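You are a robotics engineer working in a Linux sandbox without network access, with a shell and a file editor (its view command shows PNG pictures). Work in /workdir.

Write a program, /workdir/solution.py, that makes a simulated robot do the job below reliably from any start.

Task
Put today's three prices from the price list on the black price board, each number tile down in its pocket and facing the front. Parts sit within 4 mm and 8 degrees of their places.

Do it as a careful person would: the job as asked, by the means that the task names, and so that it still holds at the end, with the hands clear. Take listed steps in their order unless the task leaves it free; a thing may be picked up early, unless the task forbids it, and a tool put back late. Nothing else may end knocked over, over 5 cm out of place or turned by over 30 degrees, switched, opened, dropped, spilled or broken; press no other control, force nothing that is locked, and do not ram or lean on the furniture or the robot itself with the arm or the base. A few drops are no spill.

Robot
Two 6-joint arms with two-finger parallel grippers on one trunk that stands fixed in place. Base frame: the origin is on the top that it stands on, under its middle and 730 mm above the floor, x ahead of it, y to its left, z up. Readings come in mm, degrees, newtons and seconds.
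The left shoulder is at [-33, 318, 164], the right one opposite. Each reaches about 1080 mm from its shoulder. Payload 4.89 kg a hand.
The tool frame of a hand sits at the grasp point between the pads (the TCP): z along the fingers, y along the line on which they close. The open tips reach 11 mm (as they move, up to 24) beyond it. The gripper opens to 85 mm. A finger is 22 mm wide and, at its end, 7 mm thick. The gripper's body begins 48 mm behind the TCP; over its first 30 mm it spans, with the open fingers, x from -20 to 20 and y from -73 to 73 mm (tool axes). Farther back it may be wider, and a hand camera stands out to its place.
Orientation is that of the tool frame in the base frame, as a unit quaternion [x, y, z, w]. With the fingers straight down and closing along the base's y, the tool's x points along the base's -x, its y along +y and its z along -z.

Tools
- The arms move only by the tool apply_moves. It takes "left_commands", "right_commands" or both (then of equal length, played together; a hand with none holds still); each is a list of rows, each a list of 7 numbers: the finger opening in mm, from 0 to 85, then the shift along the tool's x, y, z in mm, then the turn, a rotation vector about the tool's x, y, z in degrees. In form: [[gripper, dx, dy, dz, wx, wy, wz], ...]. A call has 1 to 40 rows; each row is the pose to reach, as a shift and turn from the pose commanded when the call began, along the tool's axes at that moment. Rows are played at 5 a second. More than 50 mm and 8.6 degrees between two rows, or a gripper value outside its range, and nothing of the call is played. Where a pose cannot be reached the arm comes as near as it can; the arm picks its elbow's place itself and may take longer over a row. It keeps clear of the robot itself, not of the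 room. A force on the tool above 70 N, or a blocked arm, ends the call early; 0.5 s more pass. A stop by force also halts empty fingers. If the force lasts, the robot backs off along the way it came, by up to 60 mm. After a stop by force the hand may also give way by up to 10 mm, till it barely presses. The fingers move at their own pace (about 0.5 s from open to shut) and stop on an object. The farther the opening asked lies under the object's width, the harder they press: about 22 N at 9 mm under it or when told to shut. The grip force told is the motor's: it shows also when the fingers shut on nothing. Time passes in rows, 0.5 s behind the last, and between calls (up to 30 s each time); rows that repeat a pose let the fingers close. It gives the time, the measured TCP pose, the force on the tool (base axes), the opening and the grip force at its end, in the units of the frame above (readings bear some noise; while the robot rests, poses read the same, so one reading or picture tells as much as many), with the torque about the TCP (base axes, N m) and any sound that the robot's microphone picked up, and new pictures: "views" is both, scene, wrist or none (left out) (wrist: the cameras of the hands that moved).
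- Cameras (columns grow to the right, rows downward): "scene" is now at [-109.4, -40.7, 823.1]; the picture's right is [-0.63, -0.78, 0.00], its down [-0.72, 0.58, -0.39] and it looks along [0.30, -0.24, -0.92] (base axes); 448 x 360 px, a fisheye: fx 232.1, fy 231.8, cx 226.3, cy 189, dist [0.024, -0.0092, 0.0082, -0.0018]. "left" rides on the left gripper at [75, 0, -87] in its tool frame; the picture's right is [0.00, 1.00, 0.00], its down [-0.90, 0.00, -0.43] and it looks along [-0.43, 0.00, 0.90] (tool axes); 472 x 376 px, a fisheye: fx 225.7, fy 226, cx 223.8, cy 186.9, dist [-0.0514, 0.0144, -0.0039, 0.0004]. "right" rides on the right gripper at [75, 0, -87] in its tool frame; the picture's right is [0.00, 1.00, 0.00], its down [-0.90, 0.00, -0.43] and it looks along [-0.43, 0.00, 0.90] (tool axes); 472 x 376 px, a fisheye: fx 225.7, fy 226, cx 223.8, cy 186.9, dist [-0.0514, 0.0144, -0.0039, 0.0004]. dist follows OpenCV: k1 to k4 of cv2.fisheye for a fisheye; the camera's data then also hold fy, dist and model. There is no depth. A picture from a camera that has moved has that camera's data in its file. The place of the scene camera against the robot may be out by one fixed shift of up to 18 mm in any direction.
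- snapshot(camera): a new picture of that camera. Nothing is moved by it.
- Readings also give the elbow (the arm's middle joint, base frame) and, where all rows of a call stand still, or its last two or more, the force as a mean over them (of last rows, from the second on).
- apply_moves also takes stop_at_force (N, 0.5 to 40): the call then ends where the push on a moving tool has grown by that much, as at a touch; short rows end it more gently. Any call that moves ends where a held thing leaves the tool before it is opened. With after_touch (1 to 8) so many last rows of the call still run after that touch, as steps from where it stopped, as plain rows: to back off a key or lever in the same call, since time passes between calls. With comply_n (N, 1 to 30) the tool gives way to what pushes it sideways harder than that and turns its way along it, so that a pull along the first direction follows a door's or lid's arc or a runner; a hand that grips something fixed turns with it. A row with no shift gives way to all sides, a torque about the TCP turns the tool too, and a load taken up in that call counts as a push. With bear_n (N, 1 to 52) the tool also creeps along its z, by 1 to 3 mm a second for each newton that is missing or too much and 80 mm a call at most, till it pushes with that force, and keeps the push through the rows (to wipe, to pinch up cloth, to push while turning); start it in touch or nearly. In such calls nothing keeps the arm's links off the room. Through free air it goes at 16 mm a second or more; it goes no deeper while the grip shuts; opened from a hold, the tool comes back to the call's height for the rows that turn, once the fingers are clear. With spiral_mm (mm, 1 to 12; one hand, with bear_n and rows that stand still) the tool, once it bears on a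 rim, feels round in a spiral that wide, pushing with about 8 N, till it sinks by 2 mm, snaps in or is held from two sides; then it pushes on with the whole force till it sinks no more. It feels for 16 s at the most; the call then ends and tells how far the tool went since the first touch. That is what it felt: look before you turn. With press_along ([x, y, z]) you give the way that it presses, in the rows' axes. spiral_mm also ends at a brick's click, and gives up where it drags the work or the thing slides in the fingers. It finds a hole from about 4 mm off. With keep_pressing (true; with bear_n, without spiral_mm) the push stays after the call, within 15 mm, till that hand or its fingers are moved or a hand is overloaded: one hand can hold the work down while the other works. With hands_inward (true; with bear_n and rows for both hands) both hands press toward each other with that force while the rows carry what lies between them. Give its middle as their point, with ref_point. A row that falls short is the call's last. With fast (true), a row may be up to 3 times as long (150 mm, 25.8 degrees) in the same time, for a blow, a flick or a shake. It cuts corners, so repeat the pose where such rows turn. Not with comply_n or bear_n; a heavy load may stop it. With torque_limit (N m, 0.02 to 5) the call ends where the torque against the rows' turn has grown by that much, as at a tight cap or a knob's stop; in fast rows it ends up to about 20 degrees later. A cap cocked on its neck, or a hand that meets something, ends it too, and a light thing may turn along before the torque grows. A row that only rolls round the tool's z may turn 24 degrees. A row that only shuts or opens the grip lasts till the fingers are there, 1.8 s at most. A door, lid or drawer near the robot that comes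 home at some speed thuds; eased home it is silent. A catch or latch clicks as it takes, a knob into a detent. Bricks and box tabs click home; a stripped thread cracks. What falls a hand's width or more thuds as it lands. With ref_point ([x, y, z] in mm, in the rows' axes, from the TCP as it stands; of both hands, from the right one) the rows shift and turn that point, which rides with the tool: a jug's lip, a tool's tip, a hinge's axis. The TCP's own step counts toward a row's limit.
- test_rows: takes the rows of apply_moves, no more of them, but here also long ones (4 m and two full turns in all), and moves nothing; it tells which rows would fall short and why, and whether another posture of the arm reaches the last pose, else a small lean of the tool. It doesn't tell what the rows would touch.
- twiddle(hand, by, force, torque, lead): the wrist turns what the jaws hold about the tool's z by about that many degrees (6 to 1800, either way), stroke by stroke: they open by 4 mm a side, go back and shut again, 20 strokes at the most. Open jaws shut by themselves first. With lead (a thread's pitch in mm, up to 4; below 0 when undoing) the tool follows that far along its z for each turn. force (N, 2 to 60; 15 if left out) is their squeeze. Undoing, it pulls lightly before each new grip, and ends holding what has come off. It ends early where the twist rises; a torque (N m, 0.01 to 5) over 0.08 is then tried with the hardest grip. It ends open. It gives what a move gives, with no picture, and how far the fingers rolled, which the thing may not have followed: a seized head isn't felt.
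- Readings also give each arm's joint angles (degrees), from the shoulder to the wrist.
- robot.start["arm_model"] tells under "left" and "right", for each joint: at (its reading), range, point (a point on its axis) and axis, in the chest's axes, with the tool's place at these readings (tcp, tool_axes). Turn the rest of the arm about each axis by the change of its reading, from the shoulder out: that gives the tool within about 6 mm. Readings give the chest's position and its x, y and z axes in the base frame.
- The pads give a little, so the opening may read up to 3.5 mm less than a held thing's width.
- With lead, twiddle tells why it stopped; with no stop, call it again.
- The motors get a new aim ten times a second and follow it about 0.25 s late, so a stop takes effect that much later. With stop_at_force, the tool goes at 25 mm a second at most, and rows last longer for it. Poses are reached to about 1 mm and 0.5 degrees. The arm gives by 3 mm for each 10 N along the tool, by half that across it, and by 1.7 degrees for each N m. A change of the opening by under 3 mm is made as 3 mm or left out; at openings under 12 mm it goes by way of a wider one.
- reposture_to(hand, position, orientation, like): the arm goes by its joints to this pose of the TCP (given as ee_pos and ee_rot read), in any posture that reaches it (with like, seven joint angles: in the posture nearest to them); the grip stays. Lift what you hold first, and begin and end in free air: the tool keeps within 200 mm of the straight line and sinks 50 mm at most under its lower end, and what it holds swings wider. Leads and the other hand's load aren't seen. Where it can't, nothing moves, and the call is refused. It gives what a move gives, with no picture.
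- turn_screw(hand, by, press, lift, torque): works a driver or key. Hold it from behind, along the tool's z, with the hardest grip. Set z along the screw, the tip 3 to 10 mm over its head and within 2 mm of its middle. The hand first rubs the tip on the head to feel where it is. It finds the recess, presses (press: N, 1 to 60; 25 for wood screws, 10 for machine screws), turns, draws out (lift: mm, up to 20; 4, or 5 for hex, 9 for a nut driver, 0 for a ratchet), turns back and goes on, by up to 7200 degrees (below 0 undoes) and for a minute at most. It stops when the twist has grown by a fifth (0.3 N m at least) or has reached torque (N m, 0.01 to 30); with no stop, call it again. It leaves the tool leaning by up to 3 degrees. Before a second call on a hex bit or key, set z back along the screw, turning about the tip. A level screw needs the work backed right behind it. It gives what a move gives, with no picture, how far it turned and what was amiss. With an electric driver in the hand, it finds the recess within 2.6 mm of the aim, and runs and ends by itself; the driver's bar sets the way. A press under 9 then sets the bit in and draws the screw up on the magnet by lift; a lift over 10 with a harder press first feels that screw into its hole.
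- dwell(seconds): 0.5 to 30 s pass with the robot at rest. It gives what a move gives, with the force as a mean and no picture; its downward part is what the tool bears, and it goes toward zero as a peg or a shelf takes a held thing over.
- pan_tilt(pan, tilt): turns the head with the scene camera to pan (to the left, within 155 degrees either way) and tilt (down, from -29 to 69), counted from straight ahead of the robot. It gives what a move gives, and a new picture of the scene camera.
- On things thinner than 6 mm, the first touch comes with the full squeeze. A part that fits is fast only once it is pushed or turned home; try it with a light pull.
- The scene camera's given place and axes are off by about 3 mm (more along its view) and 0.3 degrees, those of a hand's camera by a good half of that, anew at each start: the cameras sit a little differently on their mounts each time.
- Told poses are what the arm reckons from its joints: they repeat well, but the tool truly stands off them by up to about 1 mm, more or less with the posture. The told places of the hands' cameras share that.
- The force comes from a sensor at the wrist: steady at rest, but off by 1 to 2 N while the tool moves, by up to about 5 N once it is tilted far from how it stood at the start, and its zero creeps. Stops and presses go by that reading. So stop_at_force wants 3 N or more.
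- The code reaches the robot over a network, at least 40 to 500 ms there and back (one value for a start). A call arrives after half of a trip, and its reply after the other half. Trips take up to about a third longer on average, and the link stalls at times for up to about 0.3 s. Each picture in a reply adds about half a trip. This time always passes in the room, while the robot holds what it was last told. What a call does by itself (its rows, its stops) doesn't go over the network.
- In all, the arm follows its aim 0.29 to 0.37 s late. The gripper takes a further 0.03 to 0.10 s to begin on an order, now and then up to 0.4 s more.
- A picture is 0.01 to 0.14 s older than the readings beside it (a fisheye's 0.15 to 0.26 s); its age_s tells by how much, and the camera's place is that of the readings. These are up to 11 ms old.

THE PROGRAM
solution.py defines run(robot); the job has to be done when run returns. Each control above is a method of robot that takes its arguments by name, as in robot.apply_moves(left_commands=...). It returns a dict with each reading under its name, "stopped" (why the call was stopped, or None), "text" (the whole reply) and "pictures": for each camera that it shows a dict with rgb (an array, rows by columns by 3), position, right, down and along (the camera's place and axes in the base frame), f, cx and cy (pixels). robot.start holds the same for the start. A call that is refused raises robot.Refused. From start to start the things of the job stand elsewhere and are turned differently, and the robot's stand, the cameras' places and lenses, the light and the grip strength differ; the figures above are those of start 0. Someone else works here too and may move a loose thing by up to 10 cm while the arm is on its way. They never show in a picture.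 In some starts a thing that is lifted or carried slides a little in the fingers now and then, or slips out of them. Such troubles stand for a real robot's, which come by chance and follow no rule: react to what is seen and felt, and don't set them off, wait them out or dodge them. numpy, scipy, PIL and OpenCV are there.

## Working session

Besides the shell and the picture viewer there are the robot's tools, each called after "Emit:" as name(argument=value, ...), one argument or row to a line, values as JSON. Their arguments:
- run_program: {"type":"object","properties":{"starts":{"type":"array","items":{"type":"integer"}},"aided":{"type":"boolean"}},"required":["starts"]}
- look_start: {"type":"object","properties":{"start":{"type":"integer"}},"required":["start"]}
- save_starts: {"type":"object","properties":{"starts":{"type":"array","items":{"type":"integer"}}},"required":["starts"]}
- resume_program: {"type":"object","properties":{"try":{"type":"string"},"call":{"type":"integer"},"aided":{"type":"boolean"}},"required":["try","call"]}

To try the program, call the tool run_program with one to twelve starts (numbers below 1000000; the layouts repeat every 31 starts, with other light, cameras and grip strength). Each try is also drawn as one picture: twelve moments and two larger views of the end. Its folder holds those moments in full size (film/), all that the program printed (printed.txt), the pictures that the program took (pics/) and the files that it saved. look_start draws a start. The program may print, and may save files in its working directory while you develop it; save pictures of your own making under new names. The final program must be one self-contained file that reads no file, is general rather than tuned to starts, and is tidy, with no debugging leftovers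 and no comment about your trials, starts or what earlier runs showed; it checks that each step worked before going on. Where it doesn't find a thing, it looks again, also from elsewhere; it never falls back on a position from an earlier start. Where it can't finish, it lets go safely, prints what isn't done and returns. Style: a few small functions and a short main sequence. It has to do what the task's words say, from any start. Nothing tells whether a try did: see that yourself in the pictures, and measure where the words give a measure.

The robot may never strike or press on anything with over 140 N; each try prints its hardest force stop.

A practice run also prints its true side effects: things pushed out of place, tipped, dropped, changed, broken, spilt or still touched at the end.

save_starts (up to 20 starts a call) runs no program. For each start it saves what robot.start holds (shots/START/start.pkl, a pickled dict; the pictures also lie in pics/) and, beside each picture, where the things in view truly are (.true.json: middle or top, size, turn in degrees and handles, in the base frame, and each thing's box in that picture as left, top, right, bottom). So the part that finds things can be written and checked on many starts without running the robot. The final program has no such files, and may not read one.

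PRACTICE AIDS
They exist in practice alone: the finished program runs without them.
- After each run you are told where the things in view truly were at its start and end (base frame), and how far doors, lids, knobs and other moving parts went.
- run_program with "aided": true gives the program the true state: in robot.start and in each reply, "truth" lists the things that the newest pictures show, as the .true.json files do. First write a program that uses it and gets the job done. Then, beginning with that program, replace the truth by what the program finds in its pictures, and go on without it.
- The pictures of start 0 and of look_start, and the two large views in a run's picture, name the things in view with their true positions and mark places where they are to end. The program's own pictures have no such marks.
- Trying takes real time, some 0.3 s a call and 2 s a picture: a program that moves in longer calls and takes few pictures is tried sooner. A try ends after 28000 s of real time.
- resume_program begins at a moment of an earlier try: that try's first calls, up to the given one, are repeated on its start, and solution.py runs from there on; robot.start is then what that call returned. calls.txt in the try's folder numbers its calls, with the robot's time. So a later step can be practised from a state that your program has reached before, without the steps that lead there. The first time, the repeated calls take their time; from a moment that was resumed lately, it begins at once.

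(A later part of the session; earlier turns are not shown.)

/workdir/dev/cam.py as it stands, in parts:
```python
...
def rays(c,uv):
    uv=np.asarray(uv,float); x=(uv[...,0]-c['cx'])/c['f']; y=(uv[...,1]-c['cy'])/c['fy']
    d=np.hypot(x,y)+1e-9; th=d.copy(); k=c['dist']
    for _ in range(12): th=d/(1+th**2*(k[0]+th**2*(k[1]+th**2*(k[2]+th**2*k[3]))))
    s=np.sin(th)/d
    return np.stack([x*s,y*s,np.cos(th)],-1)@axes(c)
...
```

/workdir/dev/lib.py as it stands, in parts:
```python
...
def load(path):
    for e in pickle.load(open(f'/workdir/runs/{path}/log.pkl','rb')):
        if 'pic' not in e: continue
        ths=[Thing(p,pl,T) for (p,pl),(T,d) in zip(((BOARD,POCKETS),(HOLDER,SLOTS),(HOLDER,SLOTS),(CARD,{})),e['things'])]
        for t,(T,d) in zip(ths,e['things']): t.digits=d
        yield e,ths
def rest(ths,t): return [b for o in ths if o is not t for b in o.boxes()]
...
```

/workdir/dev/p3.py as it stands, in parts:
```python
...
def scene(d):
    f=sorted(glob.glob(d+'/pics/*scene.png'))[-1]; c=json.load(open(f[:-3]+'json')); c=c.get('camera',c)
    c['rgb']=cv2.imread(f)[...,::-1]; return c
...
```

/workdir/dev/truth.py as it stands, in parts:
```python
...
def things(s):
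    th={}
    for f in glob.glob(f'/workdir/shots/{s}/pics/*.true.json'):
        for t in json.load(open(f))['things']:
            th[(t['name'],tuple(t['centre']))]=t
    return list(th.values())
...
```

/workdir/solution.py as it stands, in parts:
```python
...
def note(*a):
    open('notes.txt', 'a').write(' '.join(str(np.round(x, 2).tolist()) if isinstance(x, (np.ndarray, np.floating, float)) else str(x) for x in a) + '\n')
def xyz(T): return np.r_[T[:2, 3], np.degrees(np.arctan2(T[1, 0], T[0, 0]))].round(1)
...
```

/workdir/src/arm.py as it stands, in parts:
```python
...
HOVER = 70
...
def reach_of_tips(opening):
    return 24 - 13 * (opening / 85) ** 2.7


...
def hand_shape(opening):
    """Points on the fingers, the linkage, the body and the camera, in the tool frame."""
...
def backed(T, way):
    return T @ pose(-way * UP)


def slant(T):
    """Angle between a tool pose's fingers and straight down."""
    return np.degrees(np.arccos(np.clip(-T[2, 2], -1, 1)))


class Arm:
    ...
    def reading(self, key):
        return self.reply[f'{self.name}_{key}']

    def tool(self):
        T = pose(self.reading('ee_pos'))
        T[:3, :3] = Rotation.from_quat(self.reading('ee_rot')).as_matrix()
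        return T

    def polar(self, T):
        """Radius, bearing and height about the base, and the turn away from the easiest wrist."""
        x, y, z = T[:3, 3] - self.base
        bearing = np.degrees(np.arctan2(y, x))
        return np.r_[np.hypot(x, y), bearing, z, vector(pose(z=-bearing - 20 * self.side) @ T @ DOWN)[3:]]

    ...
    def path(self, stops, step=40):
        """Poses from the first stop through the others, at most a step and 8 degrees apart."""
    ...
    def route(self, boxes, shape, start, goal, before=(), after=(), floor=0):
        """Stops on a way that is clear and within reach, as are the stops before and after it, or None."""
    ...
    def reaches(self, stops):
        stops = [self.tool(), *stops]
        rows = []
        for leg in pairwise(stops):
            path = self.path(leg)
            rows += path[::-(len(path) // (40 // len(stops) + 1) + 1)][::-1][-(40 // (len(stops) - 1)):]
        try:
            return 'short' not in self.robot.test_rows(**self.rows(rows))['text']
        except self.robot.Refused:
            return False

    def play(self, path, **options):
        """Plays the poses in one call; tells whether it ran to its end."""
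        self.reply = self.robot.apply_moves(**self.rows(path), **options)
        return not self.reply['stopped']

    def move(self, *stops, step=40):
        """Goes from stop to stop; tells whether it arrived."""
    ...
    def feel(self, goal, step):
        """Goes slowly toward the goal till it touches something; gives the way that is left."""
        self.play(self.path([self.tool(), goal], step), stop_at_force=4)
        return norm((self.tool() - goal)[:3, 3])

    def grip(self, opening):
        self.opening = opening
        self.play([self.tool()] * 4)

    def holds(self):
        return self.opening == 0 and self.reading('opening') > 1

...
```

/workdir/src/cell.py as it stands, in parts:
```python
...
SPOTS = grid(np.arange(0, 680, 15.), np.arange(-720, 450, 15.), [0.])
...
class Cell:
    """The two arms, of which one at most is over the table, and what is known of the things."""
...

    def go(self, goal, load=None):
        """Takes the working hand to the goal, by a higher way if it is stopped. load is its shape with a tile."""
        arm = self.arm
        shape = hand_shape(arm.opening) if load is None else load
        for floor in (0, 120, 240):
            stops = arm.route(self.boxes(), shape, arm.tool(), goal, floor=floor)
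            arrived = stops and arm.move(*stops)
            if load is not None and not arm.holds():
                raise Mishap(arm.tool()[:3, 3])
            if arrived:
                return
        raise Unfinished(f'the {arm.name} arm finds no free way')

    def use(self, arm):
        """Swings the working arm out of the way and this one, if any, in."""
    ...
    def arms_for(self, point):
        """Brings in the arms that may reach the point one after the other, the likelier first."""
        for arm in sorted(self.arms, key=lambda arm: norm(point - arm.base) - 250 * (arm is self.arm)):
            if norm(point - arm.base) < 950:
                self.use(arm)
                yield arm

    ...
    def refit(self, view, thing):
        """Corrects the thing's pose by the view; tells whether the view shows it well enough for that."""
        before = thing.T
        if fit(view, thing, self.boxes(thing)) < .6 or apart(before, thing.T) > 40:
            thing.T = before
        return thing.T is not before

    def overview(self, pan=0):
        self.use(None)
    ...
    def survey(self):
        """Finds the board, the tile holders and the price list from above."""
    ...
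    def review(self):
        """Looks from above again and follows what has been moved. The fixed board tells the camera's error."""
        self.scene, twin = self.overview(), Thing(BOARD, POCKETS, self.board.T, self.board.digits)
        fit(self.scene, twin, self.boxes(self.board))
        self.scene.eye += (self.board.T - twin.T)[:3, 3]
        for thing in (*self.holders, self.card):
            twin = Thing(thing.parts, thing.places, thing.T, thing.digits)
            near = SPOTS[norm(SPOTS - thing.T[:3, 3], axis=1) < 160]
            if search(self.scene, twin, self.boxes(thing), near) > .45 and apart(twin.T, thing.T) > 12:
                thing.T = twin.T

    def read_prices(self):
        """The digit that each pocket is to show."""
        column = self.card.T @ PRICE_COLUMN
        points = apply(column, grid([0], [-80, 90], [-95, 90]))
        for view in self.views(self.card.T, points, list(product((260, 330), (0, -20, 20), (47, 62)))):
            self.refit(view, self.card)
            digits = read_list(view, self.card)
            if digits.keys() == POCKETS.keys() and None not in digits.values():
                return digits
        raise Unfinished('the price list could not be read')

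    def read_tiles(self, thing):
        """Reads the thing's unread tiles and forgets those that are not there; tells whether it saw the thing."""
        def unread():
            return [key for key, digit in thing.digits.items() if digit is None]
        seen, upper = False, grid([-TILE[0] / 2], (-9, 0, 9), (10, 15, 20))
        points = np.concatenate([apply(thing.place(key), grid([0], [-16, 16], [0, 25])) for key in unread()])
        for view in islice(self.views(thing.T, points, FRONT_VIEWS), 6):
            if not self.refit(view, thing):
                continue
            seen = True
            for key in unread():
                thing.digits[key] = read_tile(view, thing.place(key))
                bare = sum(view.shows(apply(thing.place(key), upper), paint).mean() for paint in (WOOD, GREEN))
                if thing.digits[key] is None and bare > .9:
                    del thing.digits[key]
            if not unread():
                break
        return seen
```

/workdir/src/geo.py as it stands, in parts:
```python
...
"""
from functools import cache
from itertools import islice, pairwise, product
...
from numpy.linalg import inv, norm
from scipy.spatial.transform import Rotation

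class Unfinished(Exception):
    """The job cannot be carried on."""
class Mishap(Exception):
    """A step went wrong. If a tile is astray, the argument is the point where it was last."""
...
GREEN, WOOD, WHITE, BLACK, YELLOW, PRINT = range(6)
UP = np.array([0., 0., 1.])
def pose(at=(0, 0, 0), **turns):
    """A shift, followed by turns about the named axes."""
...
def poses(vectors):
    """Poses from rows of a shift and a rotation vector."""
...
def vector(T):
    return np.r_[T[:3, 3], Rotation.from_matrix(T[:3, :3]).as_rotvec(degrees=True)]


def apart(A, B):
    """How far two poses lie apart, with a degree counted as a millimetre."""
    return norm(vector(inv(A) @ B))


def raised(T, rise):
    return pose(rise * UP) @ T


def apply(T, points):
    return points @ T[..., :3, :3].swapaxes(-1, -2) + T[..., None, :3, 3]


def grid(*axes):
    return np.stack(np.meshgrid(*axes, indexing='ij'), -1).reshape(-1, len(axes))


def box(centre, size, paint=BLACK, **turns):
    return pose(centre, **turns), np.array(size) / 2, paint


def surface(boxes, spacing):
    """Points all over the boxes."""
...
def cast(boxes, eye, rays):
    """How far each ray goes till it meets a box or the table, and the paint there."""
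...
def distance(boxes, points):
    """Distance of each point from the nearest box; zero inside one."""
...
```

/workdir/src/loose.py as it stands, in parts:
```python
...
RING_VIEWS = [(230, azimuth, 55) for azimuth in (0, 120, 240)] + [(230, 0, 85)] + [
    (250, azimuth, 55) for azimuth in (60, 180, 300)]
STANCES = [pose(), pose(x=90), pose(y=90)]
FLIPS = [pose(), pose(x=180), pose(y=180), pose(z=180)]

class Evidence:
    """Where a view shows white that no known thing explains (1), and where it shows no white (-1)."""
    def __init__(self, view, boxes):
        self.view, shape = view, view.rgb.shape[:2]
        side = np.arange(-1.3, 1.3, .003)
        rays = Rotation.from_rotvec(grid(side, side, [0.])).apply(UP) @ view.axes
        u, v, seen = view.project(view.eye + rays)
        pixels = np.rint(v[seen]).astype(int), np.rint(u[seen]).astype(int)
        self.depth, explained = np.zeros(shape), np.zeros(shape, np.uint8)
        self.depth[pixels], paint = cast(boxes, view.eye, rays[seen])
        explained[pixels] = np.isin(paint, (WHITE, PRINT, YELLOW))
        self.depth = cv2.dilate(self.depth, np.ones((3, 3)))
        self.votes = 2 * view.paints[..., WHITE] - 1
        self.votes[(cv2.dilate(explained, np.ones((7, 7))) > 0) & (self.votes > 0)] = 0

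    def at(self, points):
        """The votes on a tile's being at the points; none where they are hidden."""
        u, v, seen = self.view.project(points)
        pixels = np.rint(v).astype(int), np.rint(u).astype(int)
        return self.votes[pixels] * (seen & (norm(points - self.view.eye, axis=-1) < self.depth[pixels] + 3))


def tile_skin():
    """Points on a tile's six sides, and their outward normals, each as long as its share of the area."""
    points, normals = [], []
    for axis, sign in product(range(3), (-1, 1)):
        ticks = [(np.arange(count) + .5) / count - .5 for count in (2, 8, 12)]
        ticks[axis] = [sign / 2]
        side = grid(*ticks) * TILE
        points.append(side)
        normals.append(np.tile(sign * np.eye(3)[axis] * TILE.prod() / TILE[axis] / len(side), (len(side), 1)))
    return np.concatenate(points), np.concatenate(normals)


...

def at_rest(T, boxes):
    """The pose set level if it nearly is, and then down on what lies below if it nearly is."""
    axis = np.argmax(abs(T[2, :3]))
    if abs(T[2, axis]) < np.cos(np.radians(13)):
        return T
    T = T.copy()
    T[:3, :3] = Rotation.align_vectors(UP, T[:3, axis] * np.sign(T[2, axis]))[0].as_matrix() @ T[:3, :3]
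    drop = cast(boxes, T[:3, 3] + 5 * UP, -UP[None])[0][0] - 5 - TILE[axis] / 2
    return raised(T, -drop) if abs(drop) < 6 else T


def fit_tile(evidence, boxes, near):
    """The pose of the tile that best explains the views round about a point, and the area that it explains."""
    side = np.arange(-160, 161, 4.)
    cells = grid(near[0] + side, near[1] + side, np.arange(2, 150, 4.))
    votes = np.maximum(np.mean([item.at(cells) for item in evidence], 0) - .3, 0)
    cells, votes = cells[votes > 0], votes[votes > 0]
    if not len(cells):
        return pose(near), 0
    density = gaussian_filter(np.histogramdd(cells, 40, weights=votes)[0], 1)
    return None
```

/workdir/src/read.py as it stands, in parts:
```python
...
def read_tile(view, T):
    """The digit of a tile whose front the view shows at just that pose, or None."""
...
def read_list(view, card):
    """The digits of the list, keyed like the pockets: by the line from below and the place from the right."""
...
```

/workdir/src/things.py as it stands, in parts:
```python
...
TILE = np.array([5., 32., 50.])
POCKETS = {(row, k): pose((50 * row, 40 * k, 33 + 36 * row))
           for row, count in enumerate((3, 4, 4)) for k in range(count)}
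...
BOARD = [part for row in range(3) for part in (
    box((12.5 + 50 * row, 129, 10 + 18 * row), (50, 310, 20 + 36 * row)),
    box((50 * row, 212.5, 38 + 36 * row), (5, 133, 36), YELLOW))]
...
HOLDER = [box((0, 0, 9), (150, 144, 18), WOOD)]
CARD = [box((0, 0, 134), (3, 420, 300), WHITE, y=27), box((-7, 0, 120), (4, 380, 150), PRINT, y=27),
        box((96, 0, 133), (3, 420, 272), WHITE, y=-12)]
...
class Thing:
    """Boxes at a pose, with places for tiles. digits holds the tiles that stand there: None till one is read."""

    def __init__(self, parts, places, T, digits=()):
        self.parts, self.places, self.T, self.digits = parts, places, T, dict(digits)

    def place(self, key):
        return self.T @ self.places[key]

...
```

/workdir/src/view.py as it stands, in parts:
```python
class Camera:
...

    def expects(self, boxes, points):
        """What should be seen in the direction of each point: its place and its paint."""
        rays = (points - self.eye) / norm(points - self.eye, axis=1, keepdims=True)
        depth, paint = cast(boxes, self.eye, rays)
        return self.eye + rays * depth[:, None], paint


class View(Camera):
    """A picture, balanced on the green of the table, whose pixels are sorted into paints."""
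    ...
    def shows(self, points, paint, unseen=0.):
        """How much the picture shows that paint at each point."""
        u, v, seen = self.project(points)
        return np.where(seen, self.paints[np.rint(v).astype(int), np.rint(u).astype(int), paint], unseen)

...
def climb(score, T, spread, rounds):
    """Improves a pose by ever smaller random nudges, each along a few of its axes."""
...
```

```bash
cd /workdir && python - <<'E'
s=open('src/geo.py').read()
s=s.replace("from scipy.spatial.transform","from scipy.ndimage import gaussian_filter\nfrom scipy.spatial.transform").replace("from functools import cache","from functools import cache, partial")
open('src/geo.py','w').write(s)
s=open('src/view.py').read()
s=s.replace('''    def expects(self''','''    def rays(self):
        """The direction in which each pixel looks, row by row."""
        c = self.camera
        v, u = grid(*map(np.arange, c['rgb'].shape[:2])).T
        x, y = (u - c['cx']) / c['f'], (v - c['cy']) / c['fy']
        angle = bent = np.hypot(x, y) + 1e-9
        for _ in range(5):
            angle = bent / np.polyval([*c['dist'][::-1], 1], angle ** 2)
        return np.c_[x * np.sin(angle) / bent, y * np.sin(angle) / bent, np.cos(angle)] @ self.axes

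    def expects(self''')
open('src/view.py','w').write(s)
s=open('src/loose.py').read()
old=s[s.index("        self.view, shape = view"):s.index("    def at(self")]
s=s.replace(old,'''        depth, paint = (values.reshape(view.rgb.shape[:2]) for values in cast(boxes, view.eye, view.rays()))
        explained = cv2.dilate(np.isin(paint, (WHITE, PRINT)).astype(np.uint8), np.ones((7, 7)))
        self.view, self.depth = view, cv2.dilate(depth, np.ones((3, 3)))
        self.votes = np.minimum(2 * view.paints[..., WHITE] - 1, 1 - explained)

''')
s=s.replace("def tile_skin","@cache\ndef tile_skin")
s=s[:s.index("def fit_tile")]+'''def fit_tile(evidence, boxes, near):
    """The pose of the tile that best explains the views round about a point, and the area that it explains."""
    side, random, score = np.arange(-160, 161, 4.), np.random.default_rng(0), partial(coverage, evidence)
    cells = grid(near[0] + side, near[1] + side, np.arange(2, 150, 4.))
    votes = np.maximum(np.mean([item.at(cells) for item in evidence], 0) - .2, 0)
    middle = cells[np.argmax(gaussian_filter(votes.reshape(len(side), len(side), -1) ** 2, 2.5))]
    turns = [pose(z=turn) @ stance @ pose(y=lean) for turn in range(0, 180, 20)
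             for stance in STANCES[:1] for lean in range(-90, 90, 30)]
    turns += [T @ STANCES[1] for T in turns]
    shifts = poses(np.c_[middle + random.normal(size=(40, 3)) * 6, np.zeros((40, 3))])
    firsts = np.array([options[np.argmax(score(options))] for options in (shifts @ T for T in turns)])
    fits = np.array([climb(score, T, np.array([4, 4, 4, 14, 14, 14]), 14) for T in firsts[np.argsort(-score(firsts))[:8]]])
    T = at_rest(fits[np.argmax(score(fits))], boxes)
    T = climb(lambda options: score(options @ turn), pose(T[:3, 3]), np.array([2, 2, 0, 0, 0, 3]), 10) @ turn if (
        turn := pose(-T[:3, 3]) @ T) is not None else T
    return T, score(T[None])[0]
'''
s=s[:s.index("    turns = [pose(z=turn)")]+'''    turns = [pose(z=turn, y=lean, x=roll) for turn, lean, roll in product(range(0, 180, 20), range(-90, 90, 30), (0, 90))]
    shifts = poses(np.c_[middle + random.normal(size=(40, 3)) * 6, np.zeros((40, 3))])
    firsts = np.array([options[np.argmax(score(options))] for options in (shifts @ T for T in turns)])
    fits = np.array([climb(score, T, np.repeat((4, 14), 3), 14) for T in firsts[np.argsort(-score(firsts))[:8]]])
    T = at_rest(fits[np.argmax(score(fits))], boxes)
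    turn = pose(-T[:3, 3]) @ T
    T = climb(lambda options: score(options @ turn), pose(T[:3, 3]), np.array([2, 2, 0, 0, 0, 3]), 10) @ turn
    return T, score(T[None])[0]


def turned_right(T, views):
    """Which way round the tile lies, and its digit; if no digit shows, its front is taken to be the hidden side."""
    for flip, view in product(FLIPS, views):
        digit = read_tile(view, T @ flip)
        if digit is not None:
            return T @ flip, digit
    return max((T @ flip for flip in FLIPS), key=lambda T: T[2, 0] + T[2, 2] / 10), None


def find_tile(cell, near):
    """Looks round about a point for a tile that is in no known place, and adds it to the things."""
    for _ in range(3):
        near = near * (1, 1, 0) + UP * (cast(cell.boxes(), near * (1, 1, 0) + 200 * UP, -UP[None])[0][0] * -1 + 215)
        views = list(islice(cell.views(pose(), near + grid(*[(-35, 35)] * 2, [0]), RING_VIEWS), 5))
        if len(views) < 2:
            break
        T, area = fit_tile([Evidence(view, cell.boxes()) for view in views], cell.boxes(), near)
        if area > 150 and norm((T[:3, 3] - near)[:2]) < 50:
            T, digit = turned_right(T, views)
            cell.things.append(Thing([], {0: pose(-T[:3, 3] * (1, 1, 0)) @ T}, pose(T[:3, 3] * (1, 1, 0)), {0: digit}))
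            return
        near = T[:3, 3]
    raise Unfinished('a tile that got away was not found again')
'''
s=s.replace("STANCES = [pose(), pose(x=90), pose(y=90)]\n","")
s=s.replace("near = near * (1, 1, 0) + UP * (cast(cell.boxes(), near * (1, 1, 0) + 200 * UP, -UP[None])[0][0] * -1 + 215)","near = np.r_[near[:2], ground(cell.boxes(), near * (1, 1, 0) + 200 * UP) + 15]")
s=s.replace("drop = cast(boxes, T[:3, 3] + 5 * UP, -UP[None])[0][0] - 5 - TILE[axis] / 2","drop = T[2, 3] - TILE[axis] / 2 - ground(boxes, T[:3, 3] + 5 * UP)")
s=s.replace("def at_rest(",'''def ground(boxes, point):
    """The height of what lies below a point."""
    return point[2] - cast(boxes, point, -UP[None])[0][0]


def at_rest(''')
open('src/loose.py','w').write(s)
E
cat > src/plan.py <<'E'


# ---------------------------------------------------------------- planning how to move a tile

MOST_SLANT = 50
TILE_POINTS = surface([box((0, 0, 0), TILE)], 8)
PAD = grid(np.arange(-10.5, 11), [0.], np.arange(-36.5, 0))
STANCES = [[pose(25 * UP)], [pose(16 * UP, x=turn) for turn in (90, -90)], [pose(2.5 * UP, y=turn) for turn in (90, -90)]]


class Grasp:
    """A hold on a tile: the tool's pose in the tile's frame, with the pads on two opposite sides."""

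    def __init__(self, T, width):
        self.T, self.opening = T, width + 13
        self.open, self.shut = hand_shape(self.opening), hand_shape(width)
        self.load = np.r_[self.shut, apply(inv(T), TILE_POINTS)]
        self.area = (abs(apply(T, PAD + reach_of_tips(width) * UP)) < TILE / 2).all(1).sum()

    def room(self, arm, boxes, tile):
        """The least room that the hand has at a tile, and as it comes or leaves."""
        T = tile @ self.T
        return min(arm.room(boxes, [T], self.shut), arm.room(boxes, [backed(T, way) for way in (0, 20, 45)], self.open))


def grasps(arm, boxes, tiles, axes):
    """Holds that suit the tile at each of the poses, one for each way to point the hand, the best first."""
    found, floor = [], apply(tiles[0], TILE_POINTS)[:, 2].min() + .7
    boxes = [part for part in boxes if distance([part], np.array(tiles)[:, :3, 3]).min() < 330]
    for axis, lean, roll in product(axes, range(0, 360, 15), (0, 180)):
        turn = (pose(z=-90), pose(), pose(x=90))[axis] @ pose(y=lean, z=roll)
        steepest = max(slant(tile @ turn) for tile in tiles)
        if steepest > MOST_SLANT:
            continue
        options = []
        for tips in grid(*[[0] if k in (0, axis) else TILE[k] * np.array([0, -.27, .27]) for k in range(3)]):
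            T = tiles[0] @ pose(tips) @ backed(turn, reach_of_tips(TILE[axis]))
            T = raised(T, max(floor - apply(T, hand_shape(TILE[axis]))[:, 2].min(), 0))
            grasp = Grasp(inv(tiles[0]) @ T, TILE[axis])
            gap = min(grasp.room(arm, boxes, tile) for tile in tiles) if grasp.area > 10 else 0
            if gap > .2:
                twist = sum(norm(arm.polar(tile @ grasp.T)[3:]) for tile in tiles)
                options.append((steepest / 15 + twist / 300 + norm(tips) / 10 - min(gap, 4) - np.log(grasp.area), grasp))
        found += sorted(options, key=lambda pair: pair[0])[:1]
    return [grasp for _, grasp in sorted(found, key=lambda pair: pair[0])]


def way_out(arm, boxes, tile, grasp):
    """The stops by which the hand comes to the tile and lifts it clear, or None if it cannot."""
    T = tile @ grasp.T
    there = arm.route(boxes, grasp.open, arm.tool(), backed(T, HOVER), after=[T])
    for lift in ([raised(T, HOVER)], [raised(T, 17), backed(raised(T, 17), HOVER - 17)]) if there else ():
        if arm.room(boxes, arm.path([raised(T, 17), *lift], 10), grasp.load) > .2 and arm.reaches([*there, T, *lift]):
            return [*there, T], lift
    return None


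def can_put(arm, boxes, before, grasp, target):
    """Whether the hand, after these stops, can take its tile to the target and leave it there."""
    T = target @ grasp.T
    return grasp.room(arm, boxes, target) > .2 and bool(
        arm.route(boxes, grasp.load, before[-1], raised(T, HOVER), before, [T, backed(T, HOVER)]))


def free_spots(cell, near):
    """Bare spots on the table that are handy for the working arm, the nearest to a point first."""
    around = SPOTS[:, None] + grid(*[(-45, 0, 45)] * 2, [0])
    reach = norm(SPOTS - cell.arm.base, axis=1)
    spots = SPOTS[(distance(cell.boxes(), SPOTS) > 75) & (320 < reach) & (reach < 600) & (norm(SPOTS, axis=1) > 200)
                  & (cell.scene.shows(around, GREEN).mean(1) > .9)]
    chosen = []
    for spot in spots[np.argsort(norm(spots - near, axis=1))]:
        if all(norm(spot - other) > 80 for other in chosen):
            chosen.append(spot)
    return chosen[:3]


def table_targets(cell, grasp, stances):
    """Poses on the table, in one of the stances, at which the held tile could be left."""
    spots = free_spots(cell, cell.arm.tool()[:3, 3])
    targets = [pose(spot, z=turn) @ stance for spot in spots for stance in stances for turn in range(0, 360, 45)]
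    return sorted((T for T in targets if slant(T @ grasp.T) < MOST_SLANT),
                  key=lambda T: norm(cell.arm.polar(T @ grasp.T)[3:]))


def plan_move(cell, thing, key, stances, pocket=None):
    """A grasp, the stops that lift the tile, and a target: the pocket's pose or a stance on the table. Or None."""
    tile, boxes = thing.place(key), cell.boxes(thing) + thing.boxes(key)
    for arm in cell.arms_for(tile[:3, 3]):
        tiles, axes = ([tile], range(3)) if pocket is None else ([tile, pocket], [0])
        for grasp in grasps(arm, boxes, tiles, axes):
            targets = table_targets(cell, grasp, stances) if pocket is None else [pocket]
            stops = targets and way_out(arm, boxes, tile, grasp)
            for target in targets[:12] if stops else ():
                if can_put(arm, boxes, [*stops[0], *stops[1]], grasp, target):
                    return grasp, [inv(tile) @ T for T in stops[1]], target
    return None
E
cat > src/job.py <<'E'


# ---------------------------------------------------------------- handling tiles

def leave(cell, grasp):
    """Opens the fingers and draws the hand back."""
    cell.arm.grip(grasp.opening)
    cell.arm.move(backed(cell.arm.tool(), HOVER), step=15)


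def take_hold(cell, thing, key, grasp):
    """Looks at the tile from just above it, feels down and shuts the fingers on it."""
    arm = cell.arm
    arm.opening = grasp.opening
    cell.go(backed(thing.place(key) @ grasp.T, HOVER))
    if thing.parts and not cell.refit(arm.view(), thing) and not thing.reviewed:
        raise Mishap
    goal = thing.place(key) @ grasp.T
    if arm.move(backed(goal, 38)) and arm.feel(goal, 4) < 5:
        arm.grip(0)
    if not (arm.holds() and abs(arm.reading('opening') + 13 - grasp.opening) < 4):
        leave(cell, grasp)
        cell.forget(thing, key)
        raise Mishap(goal[:3, 3])


def pick(cell, thing, key, grasp, lift):
    take_hold(cell, thing, key, grasp)
    stops = [thing.place(key) @ T for T in lift]
    cell.forget(thing, key)
    cell.arm.move(*stops, step=12)


def insert(cell, grasp, pocket):
    """Feels the held tile down into the pocket and lets go; tells whether it went in."""
    arm, board = cell.arm, cell.board
    for spiral in (4, 7):
        cell.go(raised(board.place(pocket) @ grasp.T, HOVER), grasp.load)
        cell.refit(arm.view(), board)
        goal = board.place(pocket) @ grasp.T
        arm.move(raised(goal, 30), step=15)
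        touch = arm.feel(raised(goal, -2), 2)
        if arm.holds():
            arm.play([arm.tool()] * 5, bear_n=8, press_along=(-arm.tool()[2, :3]).tolist(),
                     **({'spiral_mm': spiral} if touch > 7 else {}))
        left = (arm.tool() - goal)[2, 3]
        if arm.holds() and (left < 4 or touch - left > 11):
            leave(cell, grasp)
            return True
        arm.move(raised(arm.tool(), HOVER - left), step=12)
    return False


def set_down(cell, grasp, target):
    """Feels the held tile down onto the table, lets go and looks how it has come to rest."""
    goal = target @ grasp.T
    cell.go(raised(goal, HOVER), grasp.load)
    cell.arm.move(raised(goal, 22), step=15)
    cell.arm.feel(raised(goal, -12), 2)
    leave(cell, grasp)
    find_tile(cell, target[:3, 3])


def put_aside(cell, grasp):
    """Sets the held tile down anywhere on the bare table."""
    for stances in STANCES:
        for target in table_targets(cell, grasp, stances)[:12]:
            if can_put(cell.arm, cell.boxes(), [cell.arm.tool()], grasp, target):
                return set_down(cell, grasp, target)
    raise Unfinished('there is no place to set a tile down')


def draw_out(cell, holder):
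    """Draws a holder that stands too near an arm's base a little way out, by one of its tiles."""
    base = min((arm.base for arm in cell.arms), key=lambda base: norm(holder.T[:3, 3] - base))
    away = (holder.T[:3, 3] - base) / norm(holder.T[:3, 3] - base)
    shifts = [pose(40 * pose(z=turn)[:3, :3] @ away) for turn in (0, 25, -25, 50, -50)]
    outline = surface(holder.boxes(), 10)
    shift = next((T for T in shifts if distance(cell.boxes(holder), apply(T, outline)).min() > 5), None)
    for arm in cell.arms_for(holder.T[:3, 3]) if shift is not None and not holder.drawn else ():
        for key in sorted(holder.digits, key=norm):
            tile, boxes = holder.place(key), cell.boxes(holder) + holder.boxes(key)
            for grasp in grasps(arm, boxes, [tile], [0])[:4]:
                if grasp.room(arm, cell.boxes(holder), shift @ tile) > 3 and way_out(arm, boxes, tile, grasp):
                    take_hold(cell, holder, key, grasp)
                    arm.feel(shift @ arm.tool(), 3)
                    holder.T, holder.drawn = arm.tool() @ inv(holder.places[key] @ grasp.T), True
                    return leave(cell, grasp)
    raise Unfinished('a tile is out of reach')


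def advance(cell, pocket, digit):
    """Moves the tile for a pocket one step on: into the pocket if it can, else into a better stance on the table."""
    thing, key = cell.source(digit)
    goal, tile = cell.board.place(pocket), thing.place(key)
    if thing.digits[key] == digit and tile[2, 2] > .999:
        if apart(tile, goal) < 7:
            cell.forget(thing, key)
            cell.board.digits[pocket] = digit
            return
        plan = plan_move(cell, thing, key, None, goal)
        if plan:
            pick(cell, thing, key, *plan[:2])
            if insert(cell, plan[0], pocket):
                cell.board.digits[pocket] = None
            else:
                put_aside(cell, plan[0])
            return
    for stances in STANCES:
        plan = plan_move(cell, thing, key, stances)
        if plan:
            pick(cell, thing, key, *plan[:2])
            return set_down(cell, plan[0], plan[2])
    if thing not in cell.holders:
        raise Unfinished('a loose tile lies where the fingers cannot take it')
    draw_out(cell, thing)


def fill(cell, pocket, digit):
    for _ in range(12):
        if pocket in cell.board.digits:
            return
        try:
            advance(cell, pocket, digit)
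        except Mishap as mishap:
            cell.arm.opening = 18
            cell.review()
            if mishap.args:
                find_tile(cell, *mishap.args)
    raise Unfinished(f'a {digit} would not go into its pocket')


def set_price(cell, wanted):
    """Fills the pockets of a row, then reads the row and sees to the tiles that do not show right."""
    board = cell.board
    for _ in range(3):
        for pocket in sorted(wanted, key=lambda pocket: cell.remoteness(wanted[pocket])):
            fill(cell, pocket, wanted[pocket])
        if None in board.digits.values():
            cell.read_tiles(board)
        wrong = [pocket for pocket in wanted if board.digits.get(pocket) != wanted[pocket]]
        if not wrong:
            return
        board.digits.pop(wrong[0], None)
        find_tile(cell, board.place(wrong[0])[:3, 3])
    raise Unfinished('a row does not read right')


def run(robot):
    cell = Cell(robot)
    cell.survey()
    for holder in sorted(cell.holders, key=lambda holder: -holder.T[1, 3]):
        cell.read_tiles(holder)
    prices = cell.read_prices()
    for row in range(3):
        set_price(cell, {pocket: digit for pocket, digit in prices.items() if pocket[0] == row})
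    cell.use(None)
E
python - <<'E'
s=open('/workdir/src/cell.py').read()
s=s.replace('''    def go(self''','''    def source(self, digit):
        """The thing and the place to take a digit from: a loose tile first, an unread one last."""
        options = [(thing, key) for thing in self.things if thing is not self.board
                   for key, shown in thing.digits.items() if shown in (digit, None)]
        if not options:
            raise Unfinished(f'there is no tile with a {digit}')
        return min(options, key=lambda pair: (pair[0] in self.holders, pair[0].digits[pair[1]] is None, pair[1]))

    def remoteness(self, digit):
        thing, _ = self.source(digit)
        return norm(thing.T[:3, 3] - (self.arm or self.arms[0]).base) * (thing in self.holders)

    def forget(self, thing, key):
        del thing.digits[key]
        if not thing.parts:
            self.things.remove(thing)

    def go(self''',1)
s=s.replace("                thing.T = twin.T\n","                thing.T = twin.T\n            thing.reviewed = True\n")
s=s.replace("""            thing.T = before
        return thing.T is not before""","""            thing.T = before
            return False
        thing.reviewed = False
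        return True""")
open('/workdir/src/cell.py','w').write(s)
s=open('/workdir/src/things.py').read()
s=s.replace("dict(digits)\n","dict(digits)\n        self.reviewed = self.drawn = False\n")
open('/workdir/src/things.py','w').write(s)
E
cat > dev/harness.py <<'E'


# ======== development harness
import pickle, time, traceback
LOG = []; CELL = []; T0 = time.time()
def fmt(x):
    if isinstance(x, np.ndarray) and x.shape == (4, 4): return str(vector(x).round(1).tolist())
    if isinstance(x, (np.ndarray, np.floating, float)): return str(np.round(x, 2).tolist())
    return str(x)
def now(): return max(a.reply['t'] for a in CELL[0].arms) if CELL else 0
def note(*a): open('notes.txt', 'a').write(f'{now():.0f}/{time.time() - T0:.0f} ' + ' '.join(map(fmt, a)) + '\n')
def xyz(T): return np.r_[T[:2, 3], np.degrees(np.arctan2(T[1, 0], T[0, 0]))].round(1)
def kind(t): return 'board' if t.parts is BOARD else 'holder' if t.parts is HOLDER else 'card' if t.parts is CARD else 'tile'
def keep(tag, view, **more):
    LOG.append(dict(tag=tag, t=now(), pic=view.camera, things=[(t.T.copy(), dict(t.digits)) for t in CELL[0].things], **more))
def wrap(owner, name):
    def deco(f):
        old = owner[name] if isinstance(owner, dict) else getattr(owner, name)
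        new = lambda *a, **k: f(old, *a, **k)
        owner.__setitem__(name, new) if isinstance(owner, dict) else setattr(owner, name, new)
    return deco
G = globals(); COUNT = {'test': 0}
@wrap(Cell, '__init__')
def _(old, c, r): old(c, r); CELL.append(c)
@wrap(G, 'fit')
def _(old, v, t, o):
    b = t.T
    if v.on_hand: keep(kind(t), v)
    s = old(v, t, o)
    if v.on_hand: note('fit', len(LOG) - 1, kind(t), s, xyz(t.T), 'd', xyz(t.T) - xyz(b))
    return s
@wrap(Cell, 'survey')
def _(old, c): old(c); note('survey', [xyz(t.T).tolist() for t in c.things])
@wrap(Cell, 'review')
def _(old, c): old(c); keep('scene', c.scene); note('REVIEW', [xyz(t.T).tolist() for t in c.things])
@wrap(Cell, 'read_tiles')
def _(old, c, t): r = old(c, t); note('read', kind(t), r, ''.join(str(t.digits.get(k, '-'))[0] for k in t.places)); return r
@wrap(Cell, 'read_prices')
def _(old, c): r = old(c); note('prices', ''.join(str(r[k]) for k in POCKETS)[::-1]); return r
@wrap(Arm, 'reaches')
def _(old, a, s): COUNT['test'] += 1; return old(a, s)
@wrap(Arm, 'play')
def _(old, a, p, **k):
    r = old(a, p, **k)
    if 'bear_n' in k: note('  bear', k.get('spiral_mm'), (a.tool() - p[-1])[:3, 3], a.reading('opening'), str(a.reply['stopped'])[:40])
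    elif k: note('  feel', (a.tool() - p[-1])[:3, 3], a.reading('opening'), str(a.reply['stopped'])[:20])
    elif not r or apart(a.tool(), p[-1]) > 4: note('  SHORT', a.name, p[-1], a.tool(), a.reading('opening'), a.reply['stopped'])
    return r
@wrap(G, 'plan_move')
def _(old, c, t, k, st, pocket=None):
    n = COUNT['test']; r = old(c, t, k, st, pocket)
    note('plan', t.digits[k], kind(t), 'pocket' if pocket is not None else f'STANCE{[s is st for s in STANCES].index(True)}', c.arm and c.arm.name, 'tests', COUNT['test'] - n,
         *(('w', r[0].opening - 13, 'slant', round(slant(t.place(k) @ r[0].T)), 'area', r[0].area, 'lift', len(r[1]), 'to', r[2][:3, 3].round()) if r else ('NONE',)))
    return r
@wrap(G, 'fit_tile')
def _(old, ev, boxes, near):
    r = old(ev, boxes, near); note('FIT_TILE', len(LOG), len(ev), near, r[0], r[1])
    for e in ev: keep('ring', e.view, near=near, T=r[0])
    return r
@wrap(G, 'turned_right')
def _(old, T, v): r = old(T, v); note('  turned', r[0][2, :3], r[1]); return r
@wrap(G, 'advance')
def _(old, c, p, d):
    try: return old(c, p, d)
    except Mishap as m: note('MISHAP', *m.args); print('mishap', round(now())); raise
@wrap(G, 'run')
def _(old, robot):
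    try: old(robot); note('END', COUNT); print('end', round(now()), round(time.time() - T0))
    except Exception: note(traceback.format_exc()); print(traceback.format_exc()[-300:])
    finally: pickle.dump(LOG, open('log.pkl', 'wb'))
E
cat > build.sh <<'E'
#!/bin/sh
# usage: build.sh [extra dev files]
cd /workdir && cat src/geo.py src/things.py src/view.py src/read.py src/arm.py src/cell.py src/loose.py src/plan.py src/job.py "$@" > solution.py && python -c "import solution" && wc -l solution.py
E
chmod +x build.sh; ./build.sh dev/harness.py; rm -rf __pycache__
python - <<'E'
exec(open('/workdir/dev/lib.py').read())
S,C=pickle.load(open('dev/digits.pkl','rb'))
for pic,T in C:
    d=read_list(View(pic),Thing(CARD,{},T)); print(d.keys()==POCKETS.keys(),''.join(str(d[k]) for k in POCKETS)[::-1],end='; ')
E
```

```text
1049 solution.py
True 24501900875; True 24501900875; True 24501900875; True 24501900875; True 24501900875; True 24501900875; True 24501900875; True 24501900875; True 24501900875; True 24501900875; True 24501900875; True 24501900875; True 24501900875; True 24501900875; True 24501900875; True 24501900875; 
```

```bash
cd /workdir && python - <<'E'
s=open('src/arm.py').read()
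old=s[s.index("        stops = [self.tool(), *stops]\n        rows"):s.index("        try:\n            return 'short'")]
s=s.replace(old,'''        legs = [self.path(leg) for leg in pairwise([self.tool(), *stops])]
        every = sum(map(len, legs)) // (40 - len(legs)) + 1
        rows = [T for leg in legs for T in leg[::-every][::-1]]
''')
open('src/arm.py','w').write(s)
E
./build.sh dev/harness.py
```

```text
1047 solution.py
```

Emit:
run_program(
  starts=[1,0],
)

```text
start 1: the program ran to its end; ended at 532 s after 270 calls; force stops 0; side effects: none; picture: runs/014_start1/film.png
truly, at the start (base frame, mm): number two tile middle [382.0, 136.0, 32.0], turned -100.0 degrees; number four tile middle [327.0, 146.0, 32.0], turned -100.0 degrees; number five tile middle [381.0, -326.0, 32.0], turned -90.0 degrees; number zero tile middle [443.0, 171.0, 32.0], turned -100.0 degrees; number one tile middle [389.0, 181.0, 32.0], turned -100.0 degrees; number nine tile middle [271.0, -325.0, 32.0], turned -90.0 degrees; number zero tile middle [436.0, 127.0, 32.0], turned -100.0 degrees; number zero tile middle [428.0, 83.0, 32.0], turned -100.0 degrees; number eight tile middle [325.0, -415.0, 32.0], turned -90.0 degrees; number seven tile middle [326.0, -370.0, 32.0], turned -90.0 degrees; number five tile middle [381.0, -371.0, 32.0], turned -90.0 degrees; number six tile middle [380.0, -416.0, 32.0], turned -90.0 degrees; price list middle [586.0, -209.0, 133.0], turned -98.0 degrees; number three tile middle [374.0, 92.0, 32.0], turned -100.0 degrees; number six tile middle [326.0, -325.0, 32.0], turned -90.0 degrees; tile holder middle [326.0, -370.0, 9.0], turned -90.0 degrees
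truly, at the end (base frame, mm): number two tile middle [337.0, -128.0, 105.0], turned -91.0 degrees; number four tile middle [337.0, -168.0, 105.0], turned -90.0 degrees; number five tile middle [337.0, -208.0, 105.0], turned -90.0 degrees; number zero tile middle [337.0, -248.0, 105.0], turned -90.0 degrees; number one tile middle [287.0, -128.0, 69.0], turned -90.0 degrees; number nine tile middle [287.0, -168.0, 69.0], turned -90.0 degrees; number zero tile middle [287.0, -208.0, 69.0], turned -91.0 degrees; number zero tile middle [287.0, -248.0, 69.0], turned -90.0 degrees; number eight tile middle [237.0, -168.0, 33.0], turned -90.0 degrees; number seven tile middle [237.0, -208.0, 33.0], turned -90.0 degrees; number five tile middle [237.0, -248.0, 33.0], turned -90.0 degrees
end 532 632

start 0: the program ran to its end; ended at 540 s after 421 calls; force stops 0; side effects: none; picture: runs/014_start0/film.png
truly, at the start (base frame, mm): number two tile middle [178.0, 144.0, 32.0], turned -93.0 degrees; number four tile middle [123.0, 147.0, 32.0], turned -93.0 degrees; number five tile middle [273.0, -351.0, 32.0], turned -70.0 degrees; number zero tile middle [235.0, 187.0, 32.0], turned -93.0 degrees; number one tile middle [180.0, 189.0, 32.0], turned -93.0 degrees; number nine tile middle [170.0, -389.0, 32.0], turned -70.0 degrees; number zero tile middle [233.0, 142.0, 32.0], turned -93.0 degrees; number zero tile middle [231.0, 97.0, 32.0], turned -93.0 degrees; number eight tile middle [252.0, -454.0, 32.0], turned -70.0 degrees; number seven tile middle [237.0, -412.0, 32.0], turned -70.0 degrees; number five tile middle [288.0, -393.0, 32.0], turned -70.0 degrees; price list middle [578.0, -98.0, 133.0], turned -98.0 degrees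; number three tile middle [176.0, 99.0, 32.0], turned -93.0 degrees; tile holder middle [178.0, 144.0, 9.0], turned -93.0 degrees
truly, at the end (base frame, mm): number two tile middle [177.0, 144.0, 32.0], turned -93.0 degrees; number five tile middle [274.0, -351.0, 32.0], turned -70.0 degrees; number zero tile middle [235.0, 186.0, 32.0], turned -93.0 degrees; number one tile middle [180.0, 189.0, 32.0], turned -93.0 degrees; number nine tile middle [287.0, -169.0, 69.0], turned -90.0 degrees; number zero tile middle [232.0, 141.0, 32.0], turned -93.0 degrees; number zero tile middle [388.0, -360.0, 25.0], turned 180.0 degrees; number eight tile middle [237.0, -168.0, 33.0], turned -90.0 degrees; number seven tile middle [237.0, -209.0, 33.0], turned -90.0 degrees; number five tile middle [237.0, -248.0, 33.0], turned -90.0 degrees; number six tile middle [305.0, -435.0, 32.0], turned -70.0 degrees; number six tile middle [222.0, -370.0, 32.0], turned -70.0 degrees; tile holder middle [238.0, -412.0, 9.0], turned -70.0 degrees; price list middle [578.0, -98.0, 133.0], turned -98.0 degrees
sp, target)
  File "solution.py", line 881, in set_down
    find_tile(cell, target[:3, 3])
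    ~~~~~~~~~^^^^^^^^^^^^^^^^^^^^^
  File "solution.py", line 723, in find_tile
    raise Unfinished('a tile that got away was not found again')
<run_path>.Unfinished: a tile that got away was not found again
```

```bash
cd /workdir && cat runs/014_start1/notes.txt | cut -c1-150 | head -90
```

```text
13/21 survey [[237.9, -248.8, 1.7], [375.5, 141.8, -9.5], [317.8, -367.5, 1.6], [550.1, -202.5, -6.3]]
27/30 fit 0 holder 0.89 [378.9, 136.1, -9.6] d [3.4, -5.7, -0.1]
27/30 read holder True -43321000
46/47 fit 1 holder 0.85 [324.7, -372.7, -0.2] d [6.9, -5.2, -1.8]
46/47 read holder True --9876655
50/51 fit 2 card 0.7 [565.4, -213.5, -7.0] d [15.3, -11.0, -0.7]
50/51 prices 24501900875
50/54 plan 5 holder pocket right tests 3 w 5.0 slant 0 area 550 lift 1 to [238.0, -249.0, 33.0]
56/57 fit 3 holder 0.83 [327.1, -373.6, 0.0] d [2.4, -0.9, 0.2]
61/61   feel [0.44, -0.09, -0.19] 18.4 None
69/72 fit 4 board 0.69 [239.1, -250.9, 0.6] d [1.2, -2.1, -1.1]
74/77   feel [0.36, 0.25, 15.61] 4.8 stopped in row 11 (r
80/84   bear 4 [-2.5, -0.7, -14.0] 4.8 stopped in row 5 (right hand): it sank a
84/90 plan 7 holder pocket right tests 3 w 5.0 slant 0 area 550 lift 1 to [239.0, -211.0, 33.0]
90/95 fit 5 holder 0.86 [328.4, -373.3, 0.1] d [1.3, 0.3, 0.1]
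95/99   feel [0.81, 0.1, -0.19] 18.0 None
103/108 fit 6 board 0.79 [238.6, -250.4, -0.0] d [-0.5, 0.5, -0.6]
108/115   feel [0.17, 0.4, 14.91] 4.8 stopped in row 11 (r
114/122   bear 4 [-1.9, -0.5, -13.7] 4.8 stopped in row 5 (right hand): it sank a
119/128 plan 8 holder pocket right tests 3 w 5.0 slant 0 area 550 lift 1 to [239.0, -170.0, 33.0]
125/133 fit 7 holder 0.85 [333.7, -372.7, -0.6] d [5.3, 0.6, -0.7]
130/136   feel [0.58, -0.61, -0.29] 18.0 None
142/150 fit 8 board 0.81 [238.9, -250.6, 0.1] d [0.3, -0.2, 0.1]
148/155   feel [0.13, 0.44, 15.21] 4.8 stopped in row 11 (r
153/160   bear 4 [-1.0, -0.7, -14.0] 4.8 stopped in row 5 (right hand): it sank a
161/168 fit 9 board 0.82 [240.3, -250.3, 0.0] d [1.4, 0.3, -0.1]
161/168 read board True 578--------
161/171 plan 9 holder pocket right tests 3 w 5.0 slant 0 area 550 lift 1 to [290.0, -170.0, 69.0]
168/175 fit 10 holder 0.84 [334.9, -373.0, 0.4] d [1.2, -0.3, 1.0]
173/179   feel [0.12, 0.19, -0.49] 18.0 None
180/189 fit 11 board 0.73 [238.6, -250.1, -0.2] d [-1.7, 0.2, -0.2]
186/194   feel [-0.02, -0.19, 15.21] 4.8 stopped in row 11 (r
191/200   bear 4 [-1.5, -0.2, -13.7] 4.8 stopped in row 5 (right hand): it sank a
196/206 plan 0 holder pocket right tests 3 w 5.0 slant 0 area 550 lift 1 to [289.0, -250.0, 69.0]
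204/212 fit 12 holder 0.89 [382.2, 133.9, -9.8] d [3.3, -2.2, -0.2]
209/215   feel [0.64, -0.25, 0.41] 18.0 None
221/229 fit 13 board 0.69 [238.6, -250.6, 0.0] d [0.0, -0.5, 0.2]
226/233   feel [-0.16, -0.03, 16.11] 4.8 stopped in row 10 (r
233/240   bear 4 [-1.1, 0.1, -14.0] 4.8 stopped in row 5 (right hand): it sank a
238/245 plan 0 holder pocket right tests 3 w 5.0 slant 0 area 550 lift 1 to [289.0, -211.0, 69.0]
246/251 fit 14 holder 0.89 [383.3, 134.1, -9.6] d [1.1, 0.2, 0.2]
252/254   feel [0.53, 0.06, -0.29] 18.0 None
264/267 fit 15 board 0.75 [238.5, -250.9, -0.0] d [-0.1, -0.3, -0.0]
269/272   feel [0.05, 0.15, 14.41] 4.8 stopped in row 11 (r
276/279   bear 4 [-1.9, 1.2, -13.2] 4.8 stopped in row 5 (right hand): it sank a
292/292 plan 1 holder pocket left tests 4 w 5.0 slant 0 area 550 lift 1 to [289.0, -131.0, 69.0]
298/296 fit 16 holder 0.9 [383.1, 136.3, -9.2] d [-0.2, 2.2, 0.4]
303/300   feel [-0.01, 0.31, -0.09] 18.4 None
315/314 fit 17 board 0.82 [235.8, -247.5, -0.2] d [-2.7, 3.4, -0.2]
321/321   feel [0.34, -0.18, 6.61] 4.8 stopped in row 16 (l
323/324   bear None [0.4, 0.0, -0.2] 4.8 None
326/329 fit 18 board 0.83 [235.6, -247.5, -0.2] d [-0.2, 0.0, 0.0]
331/333   feel [0.17, -0.61, 19.01] 4.8 stopped in row 10 (l
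350/359   bear 7 [-2.3, 1.8, -12.7] 5.2 None
355/364   SHORT left [281.9, -125.3, 167.1, 125.5, 125.8, 1.8] [277.1, -124.4, 163.1, 126.3, 126.6, 0.0] 18.0 None
371/378 fit 19 board 0.87 [237.4, -251.5, 0.4] d [1.8, -4.0, 0.6]
371/378 read board True 5780091----
371/381 plan 5 holder pocket right tests 3 w 5.0 slant 0 area 550 lift 1 to [337.0, -211.0, 105.0]
378/386 fit 20 holder 0.85 [335.9, -373.9, 0.3] d [1.0, -0.9, -0.1]
384/389   feel [0.11, 0.64, 0.11] 18.0 None
393/405 fit 21 board 0.62 [237.9, -250.6, -0.4] d [0.5, 0.9, -0.8]
399/415   feel [-0.17, -0.56, 15.11] 4.8 stopped in row 11 (r
403/421   bear 4 [-0.7, 0.2, -13.6] 4.8 stopped in row 5 (right hand): it sank a
407/430 plan 0 holder pocket right tests 3 w 5.0 slant 0 area 550 lift 1 to [338.0, -251.0, 105.0]
413/438 fit 22 holder 0.88 [384.1, 133.2, -9.7] d [1.0, -3.1, -0.5]
418/444   feel [0.55, 0.1, 0.41] 18.0 None
427/463 fit 23 board 0.61 [238.0, -250.4, -0.4] d [0.1, 0.2, 0.0]
433/473   feel [-0.37, 0.24, 14.51] 4.8 stopped in row 11 (r
437/483   bear 4 [0.3, 0.7, -12.2] 4.8 stopped in row 5 (right hand): it sank a
441/495 plan 4 holder pocket right tests 3 w 5.0 slant 0 area 550 lift 1 to [339.0, -171.0, 105.0]
449/503 fit 24 holder 0.92 [384.8, 133.0, -10.3] d [0.7, -0.2, -0.6]
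454/509   feel [0.06, 0.07, 0.61] 18.0 None
465/531 fit 25 board 0.65 [237.8, -250.7, 0.1] d [-0.2, -0.3, 0.5]
471/543   feel [0.39, -0.5, 15.41] 4.8 stopped in row 11 (r
476/552   bear 4 [-0.3, 0.9, -12.9] 4.8 stopped in row 5 (right hand): it sank a
480/561 plan 2 holder pocket right tests 3 w 5.0 slant 0 area 550 lift 1 to [338.0, -131.0, 105.0]
485/568 fit 26 holder 0.92 [385.9, 133.5, -10.1] d [1.1, 0.5, 0.2]
490/573   feel [-0.83, 0.25, -0.09] 18.0 None
500/592 fit 27 board 0.69 [237.9, -251.0, -0.4] d [0.1, -0.3, -0.5]
506/599   feel [0.04, -0.21, 15.31] 4.8 stopped in row 12 (r
513/612   bear 4 [-1.7, 1.4, -13.8] 4.8 stopped in row 5 (right hand): it sank a
520/622 fit 28 board 0.86 [239.0, -250.7, -0.1] d [1.1, 0.3, 0.3]
520/622 read board True 57800910542
532/632 END {'test': 76}
```

```bash
cd /workdir && sed -n '28,200p' runs/014_start0/notes.txt | cut -c1-170 | grep -v "^ *File\|~~~"
```

```text
248/277 fit 13 board 0.8 [237.8, -246.3, -0.4] d [1.1, 0.8, -0.4]
253/282   feel [0.59, 0.4, 16.02] 4.7 stopped in row 10 (r
259/290   bear 4 [-0.7, -3.5, -14.0] 4.7 stopped in row 5 (right hand): it sank a
266/296 fit 14 board 0.8 [239.5, -247.2, -0.4] d [1.7, -0.9, 0.0]
266/296 read board True 578--------
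266/322 plan None holder STANCE0 right tests 43 w 32.0 slant 30 area 110 lift 1 to [390.0, -360.0, 25.0]
280/326 fit 15 holder 0.92 [238.2, -414.7, 18.1] d [-1.7, -2.7, 0.5]
285/329   feel [0.1, 0.71, -0.38] 44.7 None
297/345   feel [-0.24, 0.0, 12.12] 32.0 stopped in row 14 (r
329/380 FIT_TILE 16 5 [390.0, -360.0, 15.0] [387.4, -359.1, 25.0, -0.0, -0.0, 0.3] 468.15
329/380   turned [0.0, -0.0, 1.0] 9
329/385 plan 9 tile pocket right tests 5 w 5.0 slant 0 area 550 lift 1 to [290.0, -168.0, 69.0]
340/390   feel [-0.17, 0.04, -0.39] 17.9 None
351/407 fit 21 board 0.8 [236.7, -249.2, -0.0] d [-2.8, -2.0, 0.4]
356/415   feel [0.07, 0.31, 15.21] 4.7 stopped in row 11 (r
361/424   bear 4 [-0.4, 1.2, -13.7] 4.7 stopped in row 5 (right hand): it sank a
365/433 plan 0 holder pocket right tests 3 w 5.0 slant 0 area 550 lift 1 to [287.0, -249.0, 69.0]
374/445 fit 22 holder 0.86 [177.3, 145.5, -2.6] d [2.3, -0.4, 0.0]
378/449   feel [-0.94, 0.36, 0.01] 17.9 None
390/473 fit 23 board 0.7 [236.4, -257.7, 0.1] d [-0.3, -8.5, 0.1]
395/485   feel [0.14, -0.5, 15.71] 4.7 stopped in row 10 (r
412/524   bear 4 [0.6, -0.4, -0.4] 4.7 None
414/528 fit 24 board 0.7 [236.9, -258.4, 0.6] d [0.5, -0.7, 0.5]
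419/537   feel [0.29, 0.12, 15.41] 4.7 stopped in row 11 (r
437/571   bear 7 [-6.5, 1.5, -0.2] 4.7 None
452/595   feel [0.4, 0.1, 11.41] 4.7 stopped in row 14 (r
485/638 FIT_TILE 25 5 [390.0, -360.0, 15.0] [530.7, -294.2, 22.0, 41.7, 54.6, 35.6] 766.16
510/676 FIT_TILE 30 5 [530.72, -294.2, 157.8] [388.0, -359.8, 25.0, 0.0, -0.0, 90.7] 214.42
539/718 FIT_TILE 35 5 [387.96, -359.76, 15.0] [528.6, -293.2, 19.9, 43.6, 54.1, 35.6] 735.53
539/718 Traceback (most recent call last):
    try: old(robot); note('END', COUNT); print('end', round(now()), round(time.time() - T0))
    set_price(cell, {pocket: digit for pocket, digit in prices.items() if pocket[0] == row})
    fill(cell, pocket, wanted[pocket])
    advance(cell, pocket, digit)
    new = lambda *a, **k: f(old, *a, **k)
                          ~^^^^^^^^^^^^^^
    try: return old(c, p, d)
    put_aside(cell, plan[0])
    return set_down(cell, grasp, target)
    find_tile(cell, target[:3, 3])
    raise Unfinished('a tile that got away was not found again')
<run_path>.Unfinished: a tile that got away was not found again
```

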